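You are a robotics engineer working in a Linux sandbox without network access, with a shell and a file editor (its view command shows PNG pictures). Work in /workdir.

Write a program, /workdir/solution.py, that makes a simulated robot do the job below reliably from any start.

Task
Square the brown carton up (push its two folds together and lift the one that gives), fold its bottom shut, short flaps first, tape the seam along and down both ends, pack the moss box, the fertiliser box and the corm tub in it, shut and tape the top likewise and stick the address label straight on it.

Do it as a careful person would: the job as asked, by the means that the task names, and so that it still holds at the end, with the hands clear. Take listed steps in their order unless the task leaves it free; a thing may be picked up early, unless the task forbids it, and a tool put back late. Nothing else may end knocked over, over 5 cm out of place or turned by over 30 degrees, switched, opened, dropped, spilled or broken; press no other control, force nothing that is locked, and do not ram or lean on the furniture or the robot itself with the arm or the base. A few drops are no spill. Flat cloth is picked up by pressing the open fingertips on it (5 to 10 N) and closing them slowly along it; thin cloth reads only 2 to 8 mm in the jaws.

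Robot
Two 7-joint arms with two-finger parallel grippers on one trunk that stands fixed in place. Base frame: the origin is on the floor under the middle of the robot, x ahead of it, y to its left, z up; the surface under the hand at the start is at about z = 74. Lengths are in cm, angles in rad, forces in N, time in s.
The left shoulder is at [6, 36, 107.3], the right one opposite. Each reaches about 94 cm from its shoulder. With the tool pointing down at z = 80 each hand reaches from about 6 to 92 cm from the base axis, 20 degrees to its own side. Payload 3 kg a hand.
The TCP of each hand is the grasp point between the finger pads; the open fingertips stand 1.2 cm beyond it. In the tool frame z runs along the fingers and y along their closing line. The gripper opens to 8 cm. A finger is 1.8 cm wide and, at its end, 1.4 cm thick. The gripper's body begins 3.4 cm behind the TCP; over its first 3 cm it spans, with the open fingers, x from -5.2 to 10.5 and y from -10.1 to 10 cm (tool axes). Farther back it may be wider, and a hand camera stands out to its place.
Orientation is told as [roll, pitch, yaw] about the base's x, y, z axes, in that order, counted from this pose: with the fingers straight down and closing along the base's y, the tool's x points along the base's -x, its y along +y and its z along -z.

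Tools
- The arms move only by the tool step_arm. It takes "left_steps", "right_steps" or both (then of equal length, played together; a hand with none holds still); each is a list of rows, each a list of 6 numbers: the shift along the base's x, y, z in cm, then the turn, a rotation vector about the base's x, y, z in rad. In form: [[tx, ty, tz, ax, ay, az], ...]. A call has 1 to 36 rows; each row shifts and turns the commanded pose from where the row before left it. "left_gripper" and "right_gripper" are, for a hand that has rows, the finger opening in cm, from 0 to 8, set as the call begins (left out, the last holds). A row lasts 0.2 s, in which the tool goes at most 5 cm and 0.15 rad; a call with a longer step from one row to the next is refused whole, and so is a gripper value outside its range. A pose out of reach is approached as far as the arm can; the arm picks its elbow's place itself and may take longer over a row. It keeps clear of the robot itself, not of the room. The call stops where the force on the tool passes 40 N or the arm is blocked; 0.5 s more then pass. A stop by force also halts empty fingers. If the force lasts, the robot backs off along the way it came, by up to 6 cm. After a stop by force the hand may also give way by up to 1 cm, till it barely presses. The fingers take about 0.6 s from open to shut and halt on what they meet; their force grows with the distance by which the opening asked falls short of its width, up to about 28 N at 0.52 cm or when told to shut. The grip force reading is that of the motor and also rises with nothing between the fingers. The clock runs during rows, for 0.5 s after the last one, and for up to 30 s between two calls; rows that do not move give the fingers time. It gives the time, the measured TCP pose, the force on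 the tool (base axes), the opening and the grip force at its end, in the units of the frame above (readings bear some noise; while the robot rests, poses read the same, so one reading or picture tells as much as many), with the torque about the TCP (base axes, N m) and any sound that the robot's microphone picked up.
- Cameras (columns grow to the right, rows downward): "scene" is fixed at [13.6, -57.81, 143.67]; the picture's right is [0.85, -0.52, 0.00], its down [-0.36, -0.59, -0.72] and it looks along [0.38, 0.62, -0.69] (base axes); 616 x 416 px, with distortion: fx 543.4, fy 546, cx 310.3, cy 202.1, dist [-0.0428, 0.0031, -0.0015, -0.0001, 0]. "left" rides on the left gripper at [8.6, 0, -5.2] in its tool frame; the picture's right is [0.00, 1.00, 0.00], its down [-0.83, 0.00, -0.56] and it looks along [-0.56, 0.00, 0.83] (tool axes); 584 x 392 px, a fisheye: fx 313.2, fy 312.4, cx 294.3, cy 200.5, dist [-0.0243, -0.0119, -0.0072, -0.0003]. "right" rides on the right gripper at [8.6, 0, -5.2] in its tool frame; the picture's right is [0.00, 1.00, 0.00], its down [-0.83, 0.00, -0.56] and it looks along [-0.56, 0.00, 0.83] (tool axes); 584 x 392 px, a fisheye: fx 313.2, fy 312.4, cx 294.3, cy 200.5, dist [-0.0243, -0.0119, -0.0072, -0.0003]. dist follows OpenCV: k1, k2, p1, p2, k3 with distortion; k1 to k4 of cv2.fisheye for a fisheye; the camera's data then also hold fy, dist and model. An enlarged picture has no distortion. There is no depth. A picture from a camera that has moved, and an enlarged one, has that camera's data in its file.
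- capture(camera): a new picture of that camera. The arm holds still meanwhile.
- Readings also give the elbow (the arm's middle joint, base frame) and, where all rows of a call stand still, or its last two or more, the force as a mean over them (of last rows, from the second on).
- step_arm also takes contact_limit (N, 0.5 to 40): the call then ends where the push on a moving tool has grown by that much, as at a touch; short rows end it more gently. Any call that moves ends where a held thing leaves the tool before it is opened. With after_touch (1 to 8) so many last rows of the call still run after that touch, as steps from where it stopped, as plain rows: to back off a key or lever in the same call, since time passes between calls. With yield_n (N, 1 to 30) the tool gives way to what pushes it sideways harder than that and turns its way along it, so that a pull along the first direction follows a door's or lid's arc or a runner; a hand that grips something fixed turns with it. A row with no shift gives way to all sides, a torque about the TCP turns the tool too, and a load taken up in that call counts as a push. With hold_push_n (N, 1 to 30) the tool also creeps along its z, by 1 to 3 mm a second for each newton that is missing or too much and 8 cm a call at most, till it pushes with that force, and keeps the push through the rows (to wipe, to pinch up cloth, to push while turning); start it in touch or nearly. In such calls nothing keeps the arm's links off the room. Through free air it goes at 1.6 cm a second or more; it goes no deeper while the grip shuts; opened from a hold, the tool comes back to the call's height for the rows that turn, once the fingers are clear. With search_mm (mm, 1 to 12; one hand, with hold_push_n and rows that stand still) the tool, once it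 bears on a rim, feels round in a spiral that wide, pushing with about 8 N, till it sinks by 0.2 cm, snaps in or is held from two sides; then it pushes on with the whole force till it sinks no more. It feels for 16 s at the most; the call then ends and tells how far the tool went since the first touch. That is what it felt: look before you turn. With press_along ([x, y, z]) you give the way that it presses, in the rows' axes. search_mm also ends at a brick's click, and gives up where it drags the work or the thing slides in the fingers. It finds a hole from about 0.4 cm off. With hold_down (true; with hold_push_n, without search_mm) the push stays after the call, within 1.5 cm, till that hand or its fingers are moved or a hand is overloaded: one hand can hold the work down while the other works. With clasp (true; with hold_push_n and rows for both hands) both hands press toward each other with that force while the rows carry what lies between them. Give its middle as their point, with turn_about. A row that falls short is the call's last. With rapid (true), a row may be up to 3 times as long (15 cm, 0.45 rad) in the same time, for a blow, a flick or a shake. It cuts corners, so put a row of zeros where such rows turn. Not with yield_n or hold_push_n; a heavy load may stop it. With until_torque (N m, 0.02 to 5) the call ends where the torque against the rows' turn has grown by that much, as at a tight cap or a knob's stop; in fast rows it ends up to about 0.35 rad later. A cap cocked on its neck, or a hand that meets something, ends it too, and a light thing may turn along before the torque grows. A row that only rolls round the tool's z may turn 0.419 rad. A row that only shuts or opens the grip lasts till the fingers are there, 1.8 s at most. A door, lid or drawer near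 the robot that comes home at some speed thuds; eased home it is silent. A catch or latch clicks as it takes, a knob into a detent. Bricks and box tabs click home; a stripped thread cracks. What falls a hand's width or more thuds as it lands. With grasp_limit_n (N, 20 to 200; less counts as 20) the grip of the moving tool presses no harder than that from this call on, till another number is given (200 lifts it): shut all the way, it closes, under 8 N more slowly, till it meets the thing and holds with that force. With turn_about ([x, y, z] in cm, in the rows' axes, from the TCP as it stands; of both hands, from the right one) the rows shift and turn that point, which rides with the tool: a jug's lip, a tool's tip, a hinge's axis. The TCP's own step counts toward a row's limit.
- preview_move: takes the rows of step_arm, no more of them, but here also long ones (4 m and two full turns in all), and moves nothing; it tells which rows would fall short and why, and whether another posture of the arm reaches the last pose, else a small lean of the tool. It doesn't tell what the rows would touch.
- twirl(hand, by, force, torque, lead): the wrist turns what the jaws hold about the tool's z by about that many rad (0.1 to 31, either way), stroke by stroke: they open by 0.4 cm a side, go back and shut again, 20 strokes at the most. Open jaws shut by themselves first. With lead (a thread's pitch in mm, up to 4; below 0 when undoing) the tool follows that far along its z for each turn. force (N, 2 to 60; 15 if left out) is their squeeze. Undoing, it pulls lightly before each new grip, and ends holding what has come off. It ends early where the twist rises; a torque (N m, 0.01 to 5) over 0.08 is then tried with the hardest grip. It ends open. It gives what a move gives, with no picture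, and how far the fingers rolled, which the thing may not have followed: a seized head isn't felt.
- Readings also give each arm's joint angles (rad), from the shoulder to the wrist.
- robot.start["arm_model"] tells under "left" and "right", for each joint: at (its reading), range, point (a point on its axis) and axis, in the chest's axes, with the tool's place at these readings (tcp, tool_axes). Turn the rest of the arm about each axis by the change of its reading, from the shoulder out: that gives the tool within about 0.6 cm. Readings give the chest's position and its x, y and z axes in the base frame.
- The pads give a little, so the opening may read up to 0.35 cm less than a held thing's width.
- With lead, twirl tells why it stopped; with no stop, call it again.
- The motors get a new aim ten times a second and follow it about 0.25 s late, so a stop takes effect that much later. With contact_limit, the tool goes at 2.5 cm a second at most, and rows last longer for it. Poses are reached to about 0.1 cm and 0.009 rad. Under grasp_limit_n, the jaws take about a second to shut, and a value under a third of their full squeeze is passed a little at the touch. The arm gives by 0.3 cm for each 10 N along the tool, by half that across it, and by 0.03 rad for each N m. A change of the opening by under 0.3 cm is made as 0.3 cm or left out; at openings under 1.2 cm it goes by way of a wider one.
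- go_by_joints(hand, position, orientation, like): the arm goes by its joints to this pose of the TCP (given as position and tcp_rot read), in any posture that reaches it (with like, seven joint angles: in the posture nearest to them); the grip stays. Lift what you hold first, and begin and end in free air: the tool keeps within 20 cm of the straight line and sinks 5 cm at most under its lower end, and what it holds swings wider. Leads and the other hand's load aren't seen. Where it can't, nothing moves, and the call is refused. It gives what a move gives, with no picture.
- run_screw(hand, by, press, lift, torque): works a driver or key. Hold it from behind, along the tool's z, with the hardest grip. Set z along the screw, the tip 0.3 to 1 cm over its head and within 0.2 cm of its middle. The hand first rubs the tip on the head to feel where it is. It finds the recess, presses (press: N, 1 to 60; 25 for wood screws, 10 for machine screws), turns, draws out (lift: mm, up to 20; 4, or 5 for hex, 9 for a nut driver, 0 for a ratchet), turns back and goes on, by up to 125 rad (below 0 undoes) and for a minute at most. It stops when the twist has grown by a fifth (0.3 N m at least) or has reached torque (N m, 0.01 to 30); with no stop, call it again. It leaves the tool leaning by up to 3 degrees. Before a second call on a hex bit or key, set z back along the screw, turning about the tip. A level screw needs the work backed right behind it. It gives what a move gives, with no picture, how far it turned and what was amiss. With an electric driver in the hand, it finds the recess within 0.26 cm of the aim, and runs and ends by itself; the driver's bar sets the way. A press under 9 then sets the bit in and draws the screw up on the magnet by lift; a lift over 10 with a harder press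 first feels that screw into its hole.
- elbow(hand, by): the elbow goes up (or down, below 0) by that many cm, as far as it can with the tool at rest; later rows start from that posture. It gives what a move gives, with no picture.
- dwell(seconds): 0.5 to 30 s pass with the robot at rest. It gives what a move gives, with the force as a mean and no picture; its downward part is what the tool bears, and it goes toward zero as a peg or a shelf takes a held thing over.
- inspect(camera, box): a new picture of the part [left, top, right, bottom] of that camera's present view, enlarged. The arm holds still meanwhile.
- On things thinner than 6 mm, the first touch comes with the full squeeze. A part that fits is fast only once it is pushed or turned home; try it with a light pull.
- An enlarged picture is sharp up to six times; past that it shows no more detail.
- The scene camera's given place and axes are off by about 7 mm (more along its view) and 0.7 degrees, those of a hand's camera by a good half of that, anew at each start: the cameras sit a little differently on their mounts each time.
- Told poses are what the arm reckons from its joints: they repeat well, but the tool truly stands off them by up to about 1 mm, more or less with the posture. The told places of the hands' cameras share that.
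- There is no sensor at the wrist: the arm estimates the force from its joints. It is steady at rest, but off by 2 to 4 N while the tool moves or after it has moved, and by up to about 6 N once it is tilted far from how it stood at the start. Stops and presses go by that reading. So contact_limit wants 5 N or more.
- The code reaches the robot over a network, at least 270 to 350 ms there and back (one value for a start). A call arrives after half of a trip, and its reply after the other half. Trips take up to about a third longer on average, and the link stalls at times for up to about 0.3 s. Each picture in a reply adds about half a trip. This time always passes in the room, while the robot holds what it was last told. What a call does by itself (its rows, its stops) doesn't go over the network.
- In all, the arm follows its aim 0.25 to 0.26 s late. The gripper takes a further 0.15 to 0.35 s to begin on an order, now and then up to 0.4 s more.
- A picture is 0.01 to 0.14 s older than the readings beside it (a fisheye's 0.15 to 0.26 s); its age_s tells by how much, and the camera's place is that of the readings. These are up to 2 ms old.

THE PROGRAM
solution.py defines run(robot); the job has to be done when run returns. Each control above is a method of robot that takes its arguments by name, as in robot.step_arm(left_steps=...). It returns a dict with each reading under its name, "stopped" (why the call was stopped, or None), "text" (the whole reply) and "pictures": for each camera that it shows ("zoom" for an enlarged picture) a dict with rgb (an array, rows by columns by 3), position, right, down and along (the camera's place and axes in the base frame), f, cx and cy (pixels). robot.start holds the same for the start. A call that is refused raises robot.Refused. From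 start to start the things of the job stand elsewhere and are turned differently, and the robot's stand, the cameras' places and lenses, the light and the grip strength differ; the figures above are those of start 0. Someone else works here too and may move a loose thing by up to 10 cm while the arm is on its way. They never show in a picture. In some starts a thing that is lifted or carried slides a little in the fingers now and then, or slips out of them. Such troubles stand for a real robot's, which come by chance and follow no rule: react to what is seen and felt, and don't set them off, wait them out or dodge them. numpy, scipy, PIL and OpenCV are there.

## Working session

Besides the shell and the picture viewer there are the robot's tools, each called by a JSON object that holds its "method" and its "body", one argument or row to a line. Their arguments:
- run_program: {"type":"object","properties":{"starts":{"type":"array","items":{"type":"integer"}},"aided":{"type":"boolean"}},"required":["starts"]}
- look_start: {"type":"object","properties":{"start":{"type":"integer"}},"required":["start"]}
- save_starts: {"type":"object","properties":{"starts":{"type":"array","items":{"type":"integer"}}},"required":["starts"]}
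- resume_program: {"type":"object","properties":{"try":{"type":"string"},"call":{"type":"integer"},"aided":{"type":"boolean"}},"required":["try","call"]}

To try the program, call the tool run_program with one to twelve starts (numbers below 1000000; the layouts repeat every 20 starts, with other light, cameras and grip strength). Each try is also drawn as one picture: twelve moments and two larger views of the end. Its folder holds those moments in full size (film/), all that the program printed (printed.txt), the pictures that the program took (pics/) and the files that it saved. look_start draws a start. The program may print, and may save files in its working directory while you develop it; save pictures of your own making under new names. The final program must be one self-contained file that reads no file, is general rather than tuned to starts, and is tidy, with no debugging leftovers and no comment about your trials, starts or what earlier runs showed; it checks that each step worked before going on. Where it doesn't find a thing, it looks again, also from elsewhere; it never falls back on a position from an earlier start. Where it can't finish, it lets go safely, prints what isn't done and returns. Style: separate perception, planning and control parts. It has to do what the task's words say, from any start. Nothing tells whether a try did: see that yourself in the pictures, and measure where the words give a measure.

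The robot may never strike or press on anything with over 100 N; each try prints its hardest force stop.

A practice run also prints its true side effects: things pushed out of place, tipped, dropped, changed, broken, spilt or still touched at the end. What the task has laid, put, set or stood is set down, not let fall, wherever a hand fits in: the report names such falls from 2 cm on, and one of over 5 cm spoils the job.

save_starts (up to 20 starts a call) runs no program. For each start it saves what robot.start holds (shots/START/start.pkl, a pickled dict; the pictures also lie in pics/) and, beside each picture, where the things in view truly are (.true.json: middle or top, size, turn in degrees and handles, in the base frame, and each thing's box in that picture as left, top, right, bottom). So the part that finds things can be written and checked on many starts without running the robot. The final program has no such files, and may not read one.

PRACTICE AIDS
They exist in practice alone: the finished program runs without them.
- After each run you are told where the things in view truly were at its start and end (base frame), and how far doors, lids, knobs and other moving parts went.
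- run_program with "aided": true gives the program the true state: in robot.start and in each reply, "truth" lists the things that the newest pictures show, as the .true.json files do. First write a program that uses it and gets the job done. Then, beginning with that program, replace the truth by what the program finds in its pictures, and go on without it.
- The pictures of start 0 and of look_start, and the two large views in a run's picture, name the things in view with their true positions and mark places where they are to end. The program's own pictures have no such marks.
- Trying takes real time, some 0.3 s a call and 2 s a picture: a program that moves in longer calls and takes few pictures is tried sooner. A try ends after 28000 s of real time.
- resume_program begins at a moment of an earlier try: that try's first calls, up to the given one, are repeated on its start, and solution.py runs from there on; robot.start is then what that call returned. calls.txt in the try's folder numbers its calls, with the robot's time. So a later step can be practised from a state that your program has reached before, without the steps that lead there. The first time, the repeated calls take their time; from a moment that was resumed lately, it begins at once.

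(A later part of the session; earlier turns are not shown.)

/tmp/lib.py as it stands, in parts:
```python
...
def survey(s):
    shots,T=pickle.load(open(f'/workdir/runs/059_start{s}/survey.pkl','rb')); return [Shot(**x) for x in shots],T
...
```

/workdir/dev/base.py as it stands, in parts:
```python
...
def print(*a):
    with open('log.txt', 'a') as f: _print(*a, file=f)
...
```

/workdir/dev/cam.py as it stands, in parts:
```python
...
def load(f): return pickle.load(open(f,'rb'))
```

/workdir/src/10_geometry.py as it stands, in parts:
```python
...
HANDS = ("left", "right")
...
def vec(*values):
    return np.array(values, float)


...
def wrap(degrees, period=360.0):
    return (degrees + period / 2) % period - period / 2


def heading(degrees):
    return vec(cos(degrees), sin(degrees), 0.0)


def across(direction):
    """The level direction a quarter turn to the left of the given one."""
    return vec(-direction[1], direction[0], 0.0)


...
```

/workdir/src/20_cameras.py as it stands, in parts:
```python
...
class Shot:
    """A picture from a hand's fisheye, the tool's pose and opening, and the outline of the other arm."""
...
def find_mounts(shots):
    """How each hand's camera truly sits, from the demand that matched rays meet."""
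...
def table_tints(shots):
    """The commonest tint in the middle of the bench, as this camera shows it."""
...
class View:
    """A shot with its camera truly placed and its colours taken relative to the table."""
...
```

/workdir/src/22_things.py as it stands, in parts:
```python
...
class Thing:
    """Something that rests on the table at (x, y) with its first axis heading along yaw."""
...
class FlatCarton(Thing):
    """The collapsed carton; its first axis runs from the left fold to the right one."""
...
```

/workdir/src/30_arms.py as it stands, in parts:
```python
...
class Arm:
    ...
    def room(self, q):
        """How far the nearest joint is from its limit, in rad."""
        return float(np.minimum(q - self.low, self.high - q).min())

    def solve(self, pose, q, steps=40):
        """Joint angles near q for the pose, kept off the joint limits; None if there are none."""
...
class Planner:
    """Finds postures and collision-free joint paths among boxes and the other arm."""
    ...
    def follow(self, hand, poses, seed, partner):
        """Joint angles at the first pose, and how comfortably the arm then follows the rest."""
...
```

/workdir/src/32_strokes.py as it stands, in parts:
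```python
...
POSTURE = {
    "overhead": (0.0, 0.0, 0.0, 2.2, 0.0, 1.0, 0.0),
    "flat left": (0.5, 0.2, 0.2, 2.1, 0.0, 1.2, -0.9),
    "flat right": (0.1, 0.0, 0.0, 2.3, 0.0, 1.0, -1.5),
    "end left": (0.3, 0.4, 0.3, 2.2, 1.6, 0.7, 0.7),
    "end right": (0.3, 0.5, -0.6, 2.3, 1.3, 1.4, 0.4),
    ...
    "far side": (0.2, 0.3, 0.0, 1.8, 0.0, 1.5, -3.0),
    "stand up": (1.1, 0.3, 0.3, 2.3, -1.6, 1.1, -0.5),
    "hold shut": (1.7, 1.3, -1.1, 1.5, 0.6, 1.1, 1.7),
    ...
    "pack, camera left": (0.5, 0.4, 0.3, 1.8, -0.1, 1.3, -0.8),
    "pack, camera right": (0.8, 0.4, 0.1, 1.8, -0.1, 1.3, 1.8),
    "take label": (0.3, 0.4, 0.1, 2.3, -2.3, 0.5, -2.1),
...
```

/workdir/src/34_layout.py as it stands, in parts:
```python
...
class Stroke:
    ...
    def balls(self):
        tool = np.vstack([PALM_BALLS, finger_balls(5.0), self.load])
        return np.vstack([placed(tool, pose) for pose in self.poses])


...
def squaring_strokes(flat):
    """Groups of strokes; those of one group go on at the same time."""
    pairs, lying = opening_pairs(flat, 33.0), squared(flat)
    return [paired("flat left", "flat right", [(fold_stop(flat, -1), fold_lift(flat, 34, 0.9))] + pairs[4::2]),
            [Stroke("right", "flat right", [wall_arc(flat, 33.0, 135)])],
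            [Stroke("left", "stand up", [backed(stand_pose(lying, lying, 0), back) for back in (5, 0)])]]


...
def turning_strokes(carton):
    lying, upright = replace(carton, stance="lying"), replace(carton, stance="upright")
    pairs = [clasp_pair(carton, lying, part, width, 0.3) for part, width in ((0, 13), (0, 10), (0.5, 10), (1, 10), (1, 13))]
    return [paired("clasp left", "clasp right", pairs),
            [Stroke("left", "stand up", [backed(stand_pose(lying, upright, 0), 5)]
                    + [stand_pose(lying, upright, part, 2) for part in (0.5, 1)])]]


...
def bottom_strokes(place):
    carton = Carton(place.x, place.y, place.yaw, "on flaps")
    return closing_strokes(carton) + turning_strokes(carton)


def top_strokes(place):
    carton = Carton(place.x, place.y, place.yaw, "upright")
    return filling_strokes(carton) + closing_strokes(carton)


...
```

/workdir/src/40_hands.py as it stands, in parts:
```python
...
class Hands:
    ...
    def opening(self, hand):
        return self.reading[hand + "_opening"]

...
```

```bash
cd /workdir; awk '/^def main/,0' runs/053_start16/solution.py | tail -40; cat last lg pv; sed -n 1,60p dev/base.py | head -70; ls runs | tail -20; cat runs/014_start16/calls.txt | head -12 | cut -c1-220
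```

```text
def main(b, robot):
    m,e,t=cpose(b,'short',cams=('scene','left','right'))
    boxes16(b,m,e); b.pl.boxes['c']=(m+1.5*Z,np.column_stack([e,np.cross(Z,e),Z]),V(10.5,12,6))
    long2(b,m,e)
    m,e,t=cpose(b,'long',cams=('scene','left','right'))
    boxes16(b,m,e)
    tape(b,m,e)
    put_gun(b)
    travel(b,'right',*look_pose(m+28*e+10*Z,m+10*e+1*Z,-Z),LIKE['right']); b.snap('right','r1');b.snap('left','l1')
    cpose(b,'end')
#!/bin/bash
ls -d /workdir/runs/* | sort | tail -${1:-1} | head -1
#!/bin/bash
cd $(/workdir/last); cat log.txt | sed -E 's/[A-Z]{3}=-?0(\.[0-9])? //g' | cut -c1-240
if [ $# -gt 0 ]; then c=$1; s=$2; shift; shift; python3 /workdir/dev/tile.py /tmp/a.png $c $s $(for f in "$@"; do echo $f.png; done); fi
#!/bin/bash
cd $(/workdir/last); c=$1; s=$2; shift; shift; python3 /workdir/dev/tile.py /tmp/a.png $c $s $(for f in "$@"; do ls ./$f.png ./${f}_left.png ./${f}_right.png ./${f}_scene.png 2>/dev/null; done)
import math
import numpy as np
import cv2
from scipy.spatial.transform import Rotation as Rot

R_DOWN = np.diag([-1.0, 1.0, -1.0])
def V(*a): return np.array(a, float)
def unit(v):
    v = np.asarray(v, float); return v / np.linalg.norm(v)
def rot(axis, a): return Rot.from_rotvec(unit(axis) * a).as_matrix()
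def rx(d): return rot([1,0,0], math.radians(d))
def ry(d): return rot([0,1,0], math.radians(d))
def rz(d): return rot([0,0,1], math.radians(d))
def rpy2R(r): return Rot.from_euler('xyz', r).as_matrix() @ R_DOWN
def R2rpy(R): return Rot.from_matrix(R @ R_DOWN.T).as_euler('xyz')
def rvec(R): return Rot.from_matrix(R).as_rotvec()
def frame_zx(z, x):
    z = unit(z); x = unit(np.asarray(x, float) - z * (z @ np.asarray(x, float)))
    return np.column_stack([x, np.cross(z, x), z])
def frame_zy(z, y):
    z = unit(z); y = unit(np.asarray(y, float) - z * (z @ np.asarray(y, float)))
    return np.column_stack([np.cross(y, z), y, z])
CAM_P = V(8.6, 0, -5.2)
CAM_R = np.column_stack([V(0,1,0), V(-0.8272,0,-0.562), V(-0.562,0,0.8272)])
def look_pose(eye, target, down):
    z = unit(np.asarray(target, float) - eye)
    C = frame_zy(z, down)
    R = C @ CAM_R.T
    u,_,vt = np.linalg.svd(R); R = u@vt
    return np.asarray(eye, float) - R @ CAM_P, R

class Abort(Exception): pass
class Bot:
    def __init__(s, robot):
        s.r = robot; s.last = robot.start; s.n = 0
        s.cmd = {h: s.pose(h) for h in ('left', 'right')}
    def pose(s, h):
        return V(*s.last[h + '_position']), rpy2R(s.last[h + '_tcp_rot'])
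    def force(s, h): return V(*s.last[h + '_ft_force'])
    def show(s, tag=''):
        L = s.last
        print(tag, 't=%.1f' % L['t'], 'STOP' if L.get('stopped') else '')
        for h in ('left', 'right'):
            print('   ', h[0], L[h + '_position'], L[h + '_tcp_rot'], 'F', L[h + '_ft_force'], 'op', L[h + '_opening'], L[h + '_grip_force'], 'q', np.round(L[h + '_joint angles'], 2).tolist())
    def move(s, left=None, right=None, v=4.0, w=0.13, lg=None, rg=None, **kw):
        paths = {}
        for h, p in (('left', left), ('right', right)):
            if p is not None:
                paths[h] = [s.cmd[h]] + (list(p) if isinstance(p, list) else [p])
        m = max(len(p) for p in paths.values())
        rows = {h: [] for h in paths}
        for i in range(m - 1):
            d = {}
            for h, p in paths.items():
                a, b = p[min(i, len(p) - 1)], p[min(i + 1, len(p) - 1)]
                d[h] = (np.asarray(b[0], float) - a[0], rvec(b[1] @ a[1].T))
            n = max(1, *[math.ceil(max(np.linalg.norm(t) / v, np.linalg.norm(r) / w) - 1e-6) for t, r in d.values()])
            for h, (t, r) in d.items():
                rows[h] += [[float(x) for x in np.r_[t, r] / n]] * n
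        N = len(next(iter(rows.values())))
047_start16
048_start16
049_start16
050_start16
051_start16
052_start16
053_start16
054_start16
055_start16
056_start16
057_start16
058_start16
059_start0
059_start1
059_start13
059_start14
059_start17
059_start19
059_start2
059_start8
1 3.9 s step_arm
2 6.6 s step_arm
3 8.1 s step_arm
4 9.8 s step_arm
5 11.9 s step_arm
6 13.4 s step_arm
7 13.8 s capture
8 14.4 s capture
9 16.0 s step_arm
10 17.4 s step_arm
11 20.1 s step_arm
12 22.2 s step_arm
```

```bash
cd /workdir; python3 - <<'E'
import pickle
W=pickle.load(open('/tmp/W.pkl','rb')) if False else None
exec(open('/tmp/lib.py').read().split('@dataclass')[0])
sh,T=survey(0)
for k,v in T.items(): print(k,{a:b for a,b in v.items() if a not in('name','box','handles')})
E
ls shots; ls runs/058_start16; cat runs/058_start16/printed.txt | head -40 | cut -c1-250
```

```text
moss box {'centre': [38.7, 23.1, 76.0], 'size': [4.5, 9.5, 4.0], 'yaw': 105.0, 'tilt': 0, 'foot_top_z': [74.0, 78.0]}
brown carton inside {'top': [41.0, -2.7, 80.8], 'size': [18.8, 11.8], 'yaw': -95.0}
fertiliser box {'centre': [36.7, 14.6, 75.5], 'size': [7.0, 4.0, 3.0], 'yaw': -27.0, 'tilt': 0, 'foot_top_z': [74.0, 77.0]}
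corm tub {'centre': [47.7, 14.8, 76.6], 'size': [5.1, 5.1, 5.2], 'yaw': 159.0, 'tilt': 0, 'foot_top_z': [74.0, 79.1]}
address label {'centre': [57.0, 14.5, 81.5], 'size': [5.6, 8.6, 0.0], 'yaw': -89.0, 'tilt': 0, 'foot_top_z': [81.4, 81.6]}
brown carton left top flap {'centre': [52.7, -0.2, 74.8], 'moves': 'turns', 'axis': [0.08, 1.0, -0.03], 'pivot': [49.4, 0.1, 74.8], 'now': 0.0, 'shut_open': [90.0, 0.0]}
brown carton front top flap {'centre': [52.8, -3.7, 74.2], 'moves': 'turns', 'axis': [-0.08, -1.0, 0.0], 'pivot': [49.5, -3.4, 74.2], 'now': 0.0, 'shut_open': [90.0, 0.0]}
brown carton left wall {'centre': [45.2, 0.4, 74.8], 'moves': 'turns', 'axis': [-1.0, 0.08, 0.0], 'pivot': [44.7, -6.0, 74.8], 'now': 2.0, 'shut_open': [90.0, 0.0]}
brown carton back top flap {'centre': [51.7, -16.6, 75.0], 'moves': 'turns', 'axis': [0.08, 1.0, 0.0], 'pivot': [48.4, -16.4, 75.0], 'now': 0.0, 'shut_open': [90.0, 0.0]}
brown carton back wall {'centre': [43.9, -16.0, 75.0], 'moves': 'turns', 'axis': [-1.0, 0.08, 0.0], 'pivot': [43.1, -26.0, 74.8], 'now': 178.0, 'shut_open': [90.0, 0.0]}
label feeder {'centre': [61.0, 14.6, 77.7], 'size': [12.0, 11.8, 7.5], 'yaw': -89.0, 'tilt': 0, 'foot_top_z': [74.0, 81.5]}
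brown carton left bottom flap {'centre': [37.7, 1.0, 74.8], 'moves': 'turns', 'axis': [-0.08, -1.0, 0.03], 'pivot': [41.0, 0.8, 74.8], 'now': 0.0, 'shut_open': [90.0, 0.0]}
brown carton right top flap {'centre': [51.1, -20.1, 74.4], 'moves': 'turns', 'axis': [-0.08, -1.0, 0.03], 'pivot': [47.8, -19.8, 74.4], 'now': -0.0, 'shut_open': [90.0, 0.0]}
brown carton front bottom flap {'centre': [37.1, -2.4, 74.2], 'moves': 'turns', 'axis': [0.08, 1.0, 0.0], 'pivot': [40.4, -2.7, 74.2], 'now': 0.0, 'shut_open': [90.0, 0.0]}
green tape gun {'centre': [54.8, -42.3, 76.9], 'size': [30.7, 12.5, 5.8], 'yaw': -3.0, 'tilt': 0, 'foot_top_z': [74.0, 79.8]}
brown carton right wall {'centre': [43.6, -19.5, 74.4], 'moves': 'turns', 'axis': [-1.0, 0.08, 0.0], 'pivot': [44.1, -13.0, 74.3], 'now': 2.0, 'shut_open': [90.0, 0.0]}
square post[56.7, -59.5, 83.2] {'centre': [56.7, -59.5, 83.2], 'size': [2.0, 2.0, 16.4], 'yaw': -90.0, 'tilt': 0, 'foot_top_z': [75.0, 91.4]}
carton leaflet {'centre': [81.7, -11.4, 87.3], 'size': [42.0, 19.3, 26.5], 'yaw': -93.0, 'tilt': 0, 'foot_top_z': [74.0, 100.5]}
seedling pot[39.5, -59.5, 78.0] {'centre': [39.5, -59.5, 78.0], 'size': [5.3, 5.3, 8.0], 'yaw': 170.0, 'tilt': 0, 'foot_top_z': [74.0, 82.0]}
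brown carton {'centre': [44.9, -3.1, 74.2], 'size': [20.0, 9.1, 0.4], 'yaw': -95.0, 'tilt': 0, 'foot_top_z': [74.0, 74.3]}
brown carton right bottom flap {'centre': [36.1, -18.9, 74.4], 'moves': 'turns', 'axis': [0.08, 1.0, -0.03], 'pivot': [39.4, -19.2, 74.4], 'now': -0.0, 'shut_open': [90.0, 0.0]}
seedling pot[48.0, -59.5, 78.0] {'centre': [48.0, -59.5, 78.0], 'size': [5.3, 5.3, 8.0], 'yaw': -170.0, 'tilt': 0, 'foot_top_z': [74.0, 82.0]}
square post[63.3, -59.5, 83.2] {'centre': [63.3, -59.5, 83.2], 'size': [2.0, 2.0, 16.4], 'yaw': -90.0, 'tilt': 0, 'foot_top_z': [75.0, 91.4]}
brown carton back bottom flap {'centre': [36.0, -15.4, 75.0], 'moves': 'turns', 'axis': [-0.08, -1.0, 0.0], 'pivot': [39.3, -15.6, 75.0], 'now': 0.0, 'shut_open': [90.0, 0.0]}
0
1
10
11
12
13
14
15
16
17
18
19
2
3
4
5
6
7
8
9
b_left.png
c_left.png
calls.txt
d_left.png
e_left.png
f_left.png
film
film.png
g_left.png
h_left.png
i_left.png
j_left.png
log.txt
pics
printed.txt
solution.py
```

```bash
cd /workdir; awk '/^def long2/,/^def setG/' runs/053_start16/solution.py | tail -14; awk '/^def tape/,/P\(-15,7\)/' runs/053_start16/solution.py | head -24; python3 - <<'E'
import pickle,json,glob
import numpy as np
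for s in range(20):
    T={}
    for f in glob.glob(f'/workdir/shots/{s}/pics/*.true.json'):
        d=json.load(open(f)); d=d if isinstance(d,list) else d.get('things',d)
        for x in d: T[x['name']]=x
    g=lambda n:('%5.1f %5.1f %4.0f'%(*T[n]['centre'][:2],T[n]['yaw'])) if n in T else '       -        '
    print('%2d'%s,' | '.join(g(n) for n in ('brown carton','green tape gun','label feeder','moss box','fertiliser box','corm tub','carton leaflet')))
E
```

```text
    travel(b,'right',*A(12,0.2),[0.2,0.3,0,1.8,0,1.5,-3.0])
    b.move(right=A(5.5,0.2),rg=8,v=2); b.move(right=[A(3,0.2),A(1.5,0),A(-0.3)],v=0.4); cpose(b,'held',cams=('right','scene'),name='held')
    b.move(left=(p,R),lg=5,v=1.5)
    for a,r,t in ((a0/2,5,70),(0,5,70),(20,4.8,70),(45,4.5,70),(70,4.3,68),(94,4.2,64)):
        b.move(left=B(a,r,t),v=0.5); cpose(b,'b%d'%a,cams=('left',))
    b.move(left=(b.cmd['left'][0]-0.3*Z,b.cmd['left'][1]),v=0.2)
    b.move(right=A(8,0,4),v=1.5); cpose(b,'left holds',cams=('right',))
    C=lambda a,r,tau: push_pose(h,-f,a,r,tau,True,-3)
    p,R=C(a0,5,5); b.move(right=[(p+1.5*f+7*Z,R)],v=2,rg=5); b.move(right=(p+1.5*f,R),v=1)
    for a,r,t in ((a0,5,5),(a0*2/3,5,10),(a0/3,5,15),(0,5,20),(20,4.8,20),(45,4.5,20),(70,4.2,20),(90,4,20),(97,4,20)):
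        b.move(right=C(a,r,t),v=0.5); cpose(b,'c%d'%a,cams=('right',))
    b.last=b.r.dwell(seconds=6); cpose(b,'both',cams=('left','right','scene'),name='both')
    b.move(left=[B(60,4.2,64),B(20,5,64),B(-10,12,55)],v=1); cpose(b,'rest',cams=('left','right'))
def setG(b,be,gu):
def tape(b,m,d):
    top=m+4.8*Z; f=np.cross(Z,d)
    P=lambda s,z,al=21: gpose(b,top+s*d+z*Z,d,al)
    i=rz(35)@f
    L=lambda z,s=5.0,o=0: under(i,top+s*d+z*Z-o*f,52)
    travel(b,'left',*L(12,-4,14),[-0.64,-1.1,1.54,2.2,0.3,0.9,1.3])
    b.move(left=[L(6,5,3)],v=2,lg=8)
    b.move(left=[L(4,5,1.5),L(2,5,0.3),L(1)],v=0.6); b.move(left=[L(-0.9)],v=0.2); say(b,'hold'); m2,d2,_=cpose(b,'hold',cams=('left','right','scene'),name='h')
    p,R=b.cmd['right']; b.move(right=[(p+3*Z,R),(p+16*Z+3*f,R)],v=1.5); b.pl.boxes['c']=(top-4.8*Z,np.column_stack([d,f,Z]),V(10.5,7,5))
    pick_gun(b); b.pl.load['right']=gunload()
    travel(b,'right',*P(-15,7),[-0.1,0.7,0.5,1.2,0.4,2.4,0.2]); inhand(b,('right',),name='w'); print(clear_now(b))
 0  44.9  -3.1  -95 |        -         |        -         |  38.7  23.1  105 |  36.7  14.6  -27 |  47.7  14.8  159 |        -        
 1  61.1 -18.2 -107 |  60.5 -52.8   -8 |  74.0   8.4  -92 |  57.4  -1.3  -88 |  59.2   9.7  144 |  46.7  -4.6  -18 |        -        
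 2  36.2  -9.3  -55 |  44.8 -42.8  -15 |  53.5  15.8 -100 |  33.6  20.3  119 |  39.5   9.3 -134 |  29.9   9.4 -113 |        -        
 3  64.2 -15.1 -110 |  60.5 -46.5    7 |  71.3   5.1  -93 |  44.6  11.0   62 |  57.2  11.2  -34 |  51.7   1.5  150 |        -        
 4  46.9 -16.6  -93 |        -         |  58.9   7.9  -92 |  41.5  11.4 -105 |  43.0   2.5 -102 |  34.5  -0.7  114 |        -        
 5  43.9  -5.7 -106 |  49.9 -36.2    3 |  61.0  16.6  -90 |  47.5  16.4  -98 |  36.7  20.2 -136 |  35.1  11.2  -95 |  80.1 -15.8  -94
 6  42.4  -9.9 -106 |  49.0 -45.1    5 |  60.5   7.6 -100 |  34.3   8.1   59 |  36.2  17.6  103 |  47.9   5.8  -69 |  82.4 -12.1 -100
 7  55.2  -8.5  -73 |  64.8 -40.6  -14 |  71.7  13.6  -92 |  51.0  20.8  -87 |  61.6  10.1  -97 |  54.1  10.5  101 |        -        
 8  38.4  -1.8  -97 |  48.8 -37.5  -14 |  60.6  23.7  -94 |  41.9  27.0   51 |  46.9  14.4  150 |  34.7  15.5 -114 |  80.3  -2.9  -93
 9  51.9 -22.1  -58 |        -         |  70.7   2.2  -83 |  47.4   4.2   81 |  57.8  -1.6   92 |  44.3  -5.1 -100 |        -        
10  49.3  -2.5 -106 |  56.7 -37.0    6 |  74.0  22.7  -79 |  50.3  25.3 -130 |  63.0  21.7   89 |  54.1  15.0   19 |  86.7  -9.3  -89
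11  52.1  -9.2  -88 |  59.9 -46.8   -1 |  70.3  11.7  -83 |  44.0  16.6   12 |  56.5  11.8  -96 |  45.4   6.5  -26 |        -        
12  51.5 -12.3  -95 |  56.9 -43.1   -2 |  69.7  11.4  -88 |  56.0  15.7  -64 |  53.2   4.5  119 |  44.0  13.1   51 |        -        
13  63.2 -15.1 -114 |        -         |  71.5   7.6  -84 |  45.6  11.8  103 |  54.6   5.8   86 |  46.7  -4.7  -19 |        -        
14  37.9 -23.9  -55 |  43.7 -53.6   14 |  55.1  -2.0  -90 |  31.7   4.7  -91 |  43.8   6.3   71 |  32.1  -3.0  -58 |        -        
15  47.0 -15.8  -91 |  44.8 -49.1   21 |  54.2   7.8  -89 |  40.9  11.2  112 |  39.6   2.1   29 |  29.9   3.0  123 |  76.8 -17.0  -93
16  46.3  -8.7 -107 |  51.8 -42.9    2 |  67.2  18.3  -85 |  50.7  20.8 -178 |  50.4   8.2   41 |  40.1  19.6  119 |        -        
17  45.9  -1.3  -43 |  51.4 -36.3   -1 |  57.8  18.9  -90 |  35.9  25.7  -84 |  47.2  24.3   87 |  36.7  15.6  102 |  84.6  -2.0  -88
18  37.1 -14.3  -75 |        -         |  57.8   8.1  -92 |  31.6   9.0  -79 |  36.9   1.1   -7 |  46.1   2.6   83 |  76.7 -24.7  -81
19  54.5 -12.6  -89 |  53.9 -43.3   17 |  66.1   7.8 -101 |  44.6   6.3  -68 |  55.1   5.7  -96 |  37.6 -10.2 -108 |        -        
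```

```bash
cd /workdir; cat > /tmp/lib.py <<'E'
import pickle,sys,time,glob,os,json
for f in sorted(glob.glob('/workdir/src/*.py')): exec(compile(open(f).read(),f,'exec'))
np.set_printoptions(precision=2,suppress=True,linewidth=200)
def survey(s):
    shots,T=pickle.load(open(f'/workdir/runs/059_start{s}/survey.pkl','rb')); return [Shot(**x) for x in shots],T
SS=[0,1,2,8,13,14,17,19]
def tile(ims,cols,sc=1,out='/tmp/a.png'):
    ims=[cv2.resize(i if i.ndim==3 else np.dstack([i]*3),None,fx=sc,fy=sc,interpolation=cv2.INTER_AREA) for i in ims]
    h=max(i.shape[0] for i in ims); w=max(i.shape[1] for i in ims)
    ims=[np.pad(i,((0,h-i.shape[0]),(0,w-i.shape[1]),(0,0))) for i in ims]
    while len(ims)%cols: ims.append(ims[0]*0)
    cv2.imwrite(out,np.vstack([np.hstack(ims[i:i+cols]) for i in range(0,len(ims),cols)])[:,:,::-1])
def sviews(s):
    shots,T=survey(s)
    if not os.path.exists(f'/tmp/mm{s}.pkl'): pickle.dump(find_mounts(shots),open(f'/tmp/mm{s}.pkl','wb'))
    m=pickle.load(open(f'/tmp/mm{s}.pkl','rb')); tt={h:table_tints([x for x in shots if x.hand==h]) for h in HANDS}
    return [View(x,m[x.hand],tt[x.hand]) for x in shots],T
def err(th,c,yaw,per=180):
    if th is None: return '      NONE      '
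    d=vec(th.x,th.y,0)-c; e=heading(yaw); return '%5.2f %5.2f %4.1f'%(d@e,d@across(e),wrap(th.yaw-yaw,per))
def start(s): return pickle.load(open(f'/workdir/shots/{s}/start.pkl','rb'))
E
cp /tmp/lib.py dev/lib.py
cat > /tmp/t.py <<'E'
exec(open('/tmp/lib.py').read())
P=Planner(start(16))
print(P.arms['left'].low,P.arms['left'].high); print(P.arms['right'].low,P.arms['right'].high)
place=Thing(50,-18.5,-94); flat=FlatCarton(50,-14.4,-94)
def show(groups):
  for g in groups:
    partner=None
    for s in g:
        P.load[s.hand]=s.load; P.opening[s.hand]=5
        arm=P.arms[s.hand]
        q,m=P.follow(s.hand,s.poses,vec(*POSTURE[s.posture]),partner)
        print('%-20s %-5s %.1f'%(s.posture,s.hand,m),q)
        if m<0.5:
            res=[]
            for k in range(60):
                seed=np.random.uniform(arm.low+.2,arm.high-.2)
                q2,m2=P.follow(s.hand,s.poses,seed,partner)
                if q2 is not None: res.append((m2,q2))
            res.sort(key=lambda r:-r[0])
            for m2,q2 in res[:4]: print('        alt %.1f'%m2,q2)
        partner=None if q is None else P.balls(s.hand,q)
show(squaring_strokes(flat)+bottom_strokes(place)[4:]+top_strokes(place))
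E
python3 /tmp/t.py; for h in 1 3 5 8; do python3 - <<E
import re
E
done
```

```text
[-2.86 -1.73 -2.86  0.1  -2.86 -0.58 -3.65] [2.86 1.73 2.86 3.04 2.86 3.12 2.08]
[-2.86 -1.73 -2.86  0.1  -2.86 -0.58 -3.65] [2.86 1.73 2.86 3.04 2.86 3.12 2.08]
flat left            left  7.3 [ 0.45  0.6   0.15  2.18 -0.06  0.33 -1.02]
flat right           right -99.0 None
        alt 5.2 [-1.66 -1.17  1.93  2.46  1.63  1.09  0.72]
        alt 4.9 [ 1.51  1.24 -1.23  2.46  1.66  1.15  0.72]
        alt 4.9 [ 1.32  0.86 -1.06  2.46  1.46  0.79  0.72]
        alt 4.7 [ 1.22  0.75 -0.97  2.46  1.38  0.67  0.74]
flat right           right 1.2 [-1.17  1.17  1.42  2.42 -1.38  1.11 -3.46]
stand up             left  7.0 [ 0.98  0.36  0.18  2.37 -1.8   0.95 -0.49]
clasp left           left  6.5 [ 0.28  0.53  0.21  2.28  1.99  1.27 -0.79]
clasp right          right 5.4 [ 0.09  0.49 -0.51  2.47  1.42  1.78 -0.86]
stand up             left  -99.0 None
        alt 6.9 [ 0.48  0.45  0.69  2.38 -1.9   1.13 -0.54]
        alt 6.9 [ 0.47  0.45  0.7   2.38 -1.9   1.14 -0.54]
        alt 6.8 [ 0.29  0.54  0.88  2.39 -1.95  1.24 -0.58]
        alt 5.4 [ 0.08  0.72  1.1   2.41 -2.05  1.41 -0.65]
spread left          left  4.8 [ 1.03  0.51 -0.06  1.92 -0.82  0.53  1.6 ]
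far side             right -2.2 [ 0.24  0.41  0.04  1.95  0.17  1.28 -2.87]
        alt 0.9 [ 2.27 -1.49 -1.58  1.86 -1.03  1.79 -2.04]
        alt 0.9 [ 2.27 -1.48 -1.58  1.86 -1.03  1.78 -2.04]
        alt 0.9 [ 2.27 -1.47 -1.59  1.86 -1.02  1.77 -2.05]
        alt 0.9 [-0.87  1.48  1.56  1.86 -1.03  1.79 -2.04]
pack, camera left    left  8.5 [ 0.7   0.67  0.32  1.31 -0.21  1.2  -0.61]
pack, camera right   left  2.5 [ 1.82  1.13 -1.48  1.57  1.12  1.49  1.79]
lay label            left  8.8 [ 0.87  0.52 -0.    1.96  1.49  0.51 -0.51]
press label          right -0.2 [ 0.71  0.18 -0.53  2.58  1.42  0.8  -2.55]
        alt -0.2 [-0.25  0.17  0.43  2.59  1.32  0.66 -2.51]
        alt -0.2 [ 1.6  -1.44 -1.91  2.59 -1.31  0.65 -0.73]
        alt -0.2 [-1.54  1.45  1.23  2.59 -1.32  0.66 -0.73]
        alt -0.2 [-1.55  1.48  1.23  2.59 -1.34  0.69 -0.72]
end left             left  9.0 [0.28 0.48 0.31 2.13 1.62 0.76 0.62]
end right            right 5.7 [ 0.37  0.33 -0.63  2.44  1.29  1.33  0.41]
near side            left  7.7 [ 1.05  0.6   0.24  2.06 -1.79  1.2  -0.55]
far side             right 8.6 [ 0.28  0.36  0.04  2.19  0.13  0.89 -2.85]
hold shut            left  2.9 [ 1.81  1.4  -1.13  1.28  0.27  1.04  1.63]
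tape                 right 3.7 [0.   0.71 0.47 1.3  0.53 2.23 0.43]
end left             left  9.0 [0.45 0.57 0.31 2.   1.45 0.5  0.88]
tape                 right 0.6 [-0.27  0.57  0.38  1.6   0.21  2.24  0.01]
```

```bash
cd /workdir; python3 - <<'E'
import re
p='src/32_strokes.py'; s=open(p).read()
s=s.replace('"flat left": (0.5, 0.2, 0.2, 2.1, 0.0, 1.2, -0.9)','"flat left": (0.45, 0.6, 0.15, 2.2, 0.0, 0.35, -1.0)')
s=s.replace('"flat right": (0.1, 0.0, 0.0, 2.3, 0.0, 1.0, -1.5)','"flat right": (1.0, 0.6, -0.8, 2.45, 1.3, 0.55, 0.9)')
s=s.replace('"pack, camera right": (0.8, 0.4, 0.1, 1.8, -0.1, 1.3, 1.8)','"pack, camera right": (1.8, 1.1, -1.5, 1.6, 1.1, 1.5, 1.8)')
s=s.replace('"stand up": (1.1, 0.3, 0.3, 2.3, -1.6, 1.1, -0.5)','"stand up": (0.7, 0.4, 0.5, 2.35, -1.8, 1.1, -0.5)')
open(p,'w').write(s)
p='src/34_layout.py'; s=open(p).read()
s=s.replace("for part in (0.5, 1)])]]","for part in (0.25, 0.5, 0.75, 1)])]]")
open(p,'w').write(s)
E
cat >> /tmp/lib.py <<'E'
def why(P,hand,poses,seed,partner):
    arm=P.arms[hand]; q=vec(*seed)
    for pose in poses:
        q=arm.solve(pose,q)
        if q is None: print('   none'); return
        b=P.balls(hand,q)
        def am(a,c,o1=0,o2=0):
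            d=np.linalg.norm(a[:,None,:3]-c[None,:,:3],axis=2)-a[:,None,3]-c[None,:,3]; i,j=np.unravel_index(d.argmin(),d.shape); return '%.1f(%d,%d)'%(d.min(),i+o1,j+o2)
        print('   ',q,'room %.2f'%arm.room(q),am(b[24:],b[:9],24),am(b[24:40],b[9:17],24,9),am(b[43:],b[9:19],43,9),am(b[12:],P.pedestals,12),'arms',am(b,partner) if partner is not None else '')
def whyg(P,g):
    partner=None
    for s in g:
        P.load[s.hand]=s.load; P.opening[s.hand]=5; print(s.posture)
        why(P,s.hand,s.poses,POSTURE[s.posture],partner)
        q,m=P.follow(s.hand,s.poses,vec(*POSTURE[s.posture]),partner)
        partner=None if q is None else P.balls(s.hand,q)
E
cat > /tmp/t.py <<'E'
exec(open('/tmp/lib.py').read())
P=Planner(start(16))
place=Thing(50,-18.5,-94); flat=FlatCarton(50,-14.4,-94)
G=top_strokes(place)
whyg(P,G[0]); whyg(P,G[-1]); whyg(P,G[-2]); whyg(P,squaring_strokes(flat)[0]);whyg(P,squaring_strokes(flat)[1])
E
python3 /tmp/t.py
```

```text
spread left
    [ 1.03  0.51 -0.06  1.92 -0.82  0.53  1.6 ] room 0.48 33.4(40,6) 14.7(39,16) 10.3(45,18) 21.5(23,9) arms 
    [ 0.77  0.49  0.26  1.95 -0.54  0.64  1.35] room 0.73 34.5(40,6) 14.0(39,16) 10.7(45,18) 20.6(43,7) arms 
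    [ 0.64  0.62  0.39  1.88 -0.35  0.71  1.17] room 0.91 35.2(40,6) 13.7(39,16) 11.1(45,18) 20.5(43,7) arms 
far side
    [ 0.24  0.41  0.04  1.95  0.17  1.28 -2.87] room 0.77 37.2(40,7) 16.3(35,16) 9.8(45,18) 28.6(12,9) arms 4.0(17,18)
    [ 0.26  0.39  0.03  2.01  0.09  0.98 -2.84] room 0.80 36.5(40,7) 17.1(35,16) 9.8(45,18) 27.8(12,9) arms 2.3(17,18)
    [ 0.3   0.43 -0.    2.14  0.    0.56 -2.77] room 0.87 34.5(40,7) 17.5(35,16) 9.7(45,18) 25.9(12,9) arms -0.2(16,20)
end left
    [0.45 0.57 0.31 2.   1.45 0.5  0.88] room 1.04 32.0(40,8) 14.2(39,16) 11.8(45,18) 26.9(13,4) arms 
tape
    [-0.27  0.57  0.38  1.6   0.21  2.24  0.01] room 0.89 19.8(50,8) 10.1(39,16) 6.6(43,15) 32.6(12,9) arms 2.6(68,43)
    [-0.5   0.67  0.4   1.59  0.08  2.27 -0.58] room 0.85 20.7(50,6) 6.5(39,16) 10.2(43,15) 31.9(59,8) arms 11.8(67,43)
    [-0.59  0.81  0.41  1.52  0.01  2.3  -0.86] room 0.82 21.8(50,6) 5.2(39,16) 11.9(45,18) 31.8(71,7) arms 16.3(58,46)
    [-0.61  0.88  0.41  1.49 -0.02  2.29 -0.93] room 0.84 22.4(32,8) 5.1(39,16) 11.7(45,18) 31.8(69,7) arms 16.6(58,46)
    [-0.59  0.95  0.4   1.46 -0.04  2.24 -0.94] room 0.77 23.1(32,8) 5.5(39,16) 11.7(45,18) 31.8(71,6) arms 17.4(58,46)
hold shut
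    [ 1.81  1.4  -1.13  1.28  0.27  1.04  1.63] room 0.33 36.6(40,7) 13.2(39,16) 10.2(45,18) 11.3(12,9) arms 
    [ 1.72  1.22 -1.01  1.34  0.44  0.98  1.43] room 0.51 36.4(40,7) 13.0(39,16) 10.6(45,18) 14.3(12,9) arms 
    [ 1.54  1.07 -0.82  1.34  0.59  1.    1.25] room 0.66 36.3(40,8) 12.8(39,16) 11.0(45,18) 19.6(12,9) arms 
tape
    [0.   0.71 0.47 1.3  0.53 2.23 0.43] room 0.89 20.7(50,8) 11.4(36,16) 5.8(43,16) 35.0(12,9) arms 13.1(1,12)
    [0.02 0.81 0.42 1.39 0.42 2.09 0.29] room 0.92 22.5(50,8) 12.2(37,16) 7.0(43,16) 34.4(12,9) arms 9.0(24,45)
    [-0.01  0.78  0.42  1.42  0.41  2.09  0.27] room 0.95 22.3(50,8) 12.2(37,16) 7.0(43,16) 34.1(12,9) arms 7.9(24,45)
    [-0.11  0.65  0.4   1.51  0.37  2.18  0.19] room 0.94 20.6(50,8) 11.4(38,16) 6.5(43,16) 33.4(12,9) arms 5.7(56,48)
flat left
    [ 0.46  0.6   0.13  2.18 -0.04  0.33 -1.03] room 0.85 32.9(40,7) 16.5(33,16) 8.9(43,18) 25.3(12,4) arms 
    [ 0.51  0.62  0.13  2.12 -0.04  0.36 -0.98] room 0.91 33.1(40,7) 16.6(33,16) 8.8(43,18) 26.2(12,4) arms 
    [ 0.27  0.68  0.38  2.15  0.12  0.21 -1.2 ] room 0.79 32.0(40,7) 16.0(33,16) 9.3(43,18) 25.9(12,4) arms 
    [ 0.11  0.79  0.58  2.11  0.19  0.12 -1.33] room 0.69 31.2(40,7) 15.6(33,16) 9.7(43,18) 26.3(12,4) arms 
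flat right
    [ 1.04  0.61 -0.8   2.48  1.24  0.51  0.8 ] room 0.56 32.5(40,1) 17.1(34,16) 8.6(43,18) 20.6(12,9) arms 18.6(18,23)
    [ 1.26  0.44 -1.03  2.55  0.97  0.54  1.03] room 0.48 30.7(33,0) 16.3(33,16) 8.9(43,18) 19.3(12,9) arms 18.8(18,23)
    [ 1.45  0.35 -1.26  2.58  0.81  0.58  1.14] room 0.45 29.3(33,0) 15.8(33,16) 9.1(43,18) 18.8(12,9) arms 20.6(18,23)
    [ 1.62  0.33 -1.45  2.59  0.73  0.62  1.19] room 0.44 28.5(33,0) 15.5(33,16) 9.3(43,18) 18.6(12,9) arms 20.9(43,23)
flat right
    [ 1.5   0.42 -1.08  2.48  0.84  0.58  1.37] room 0.56 33.1(33,0) 15.0(33,16) 9.9(43,18) 20.6(12,9) arms 
```

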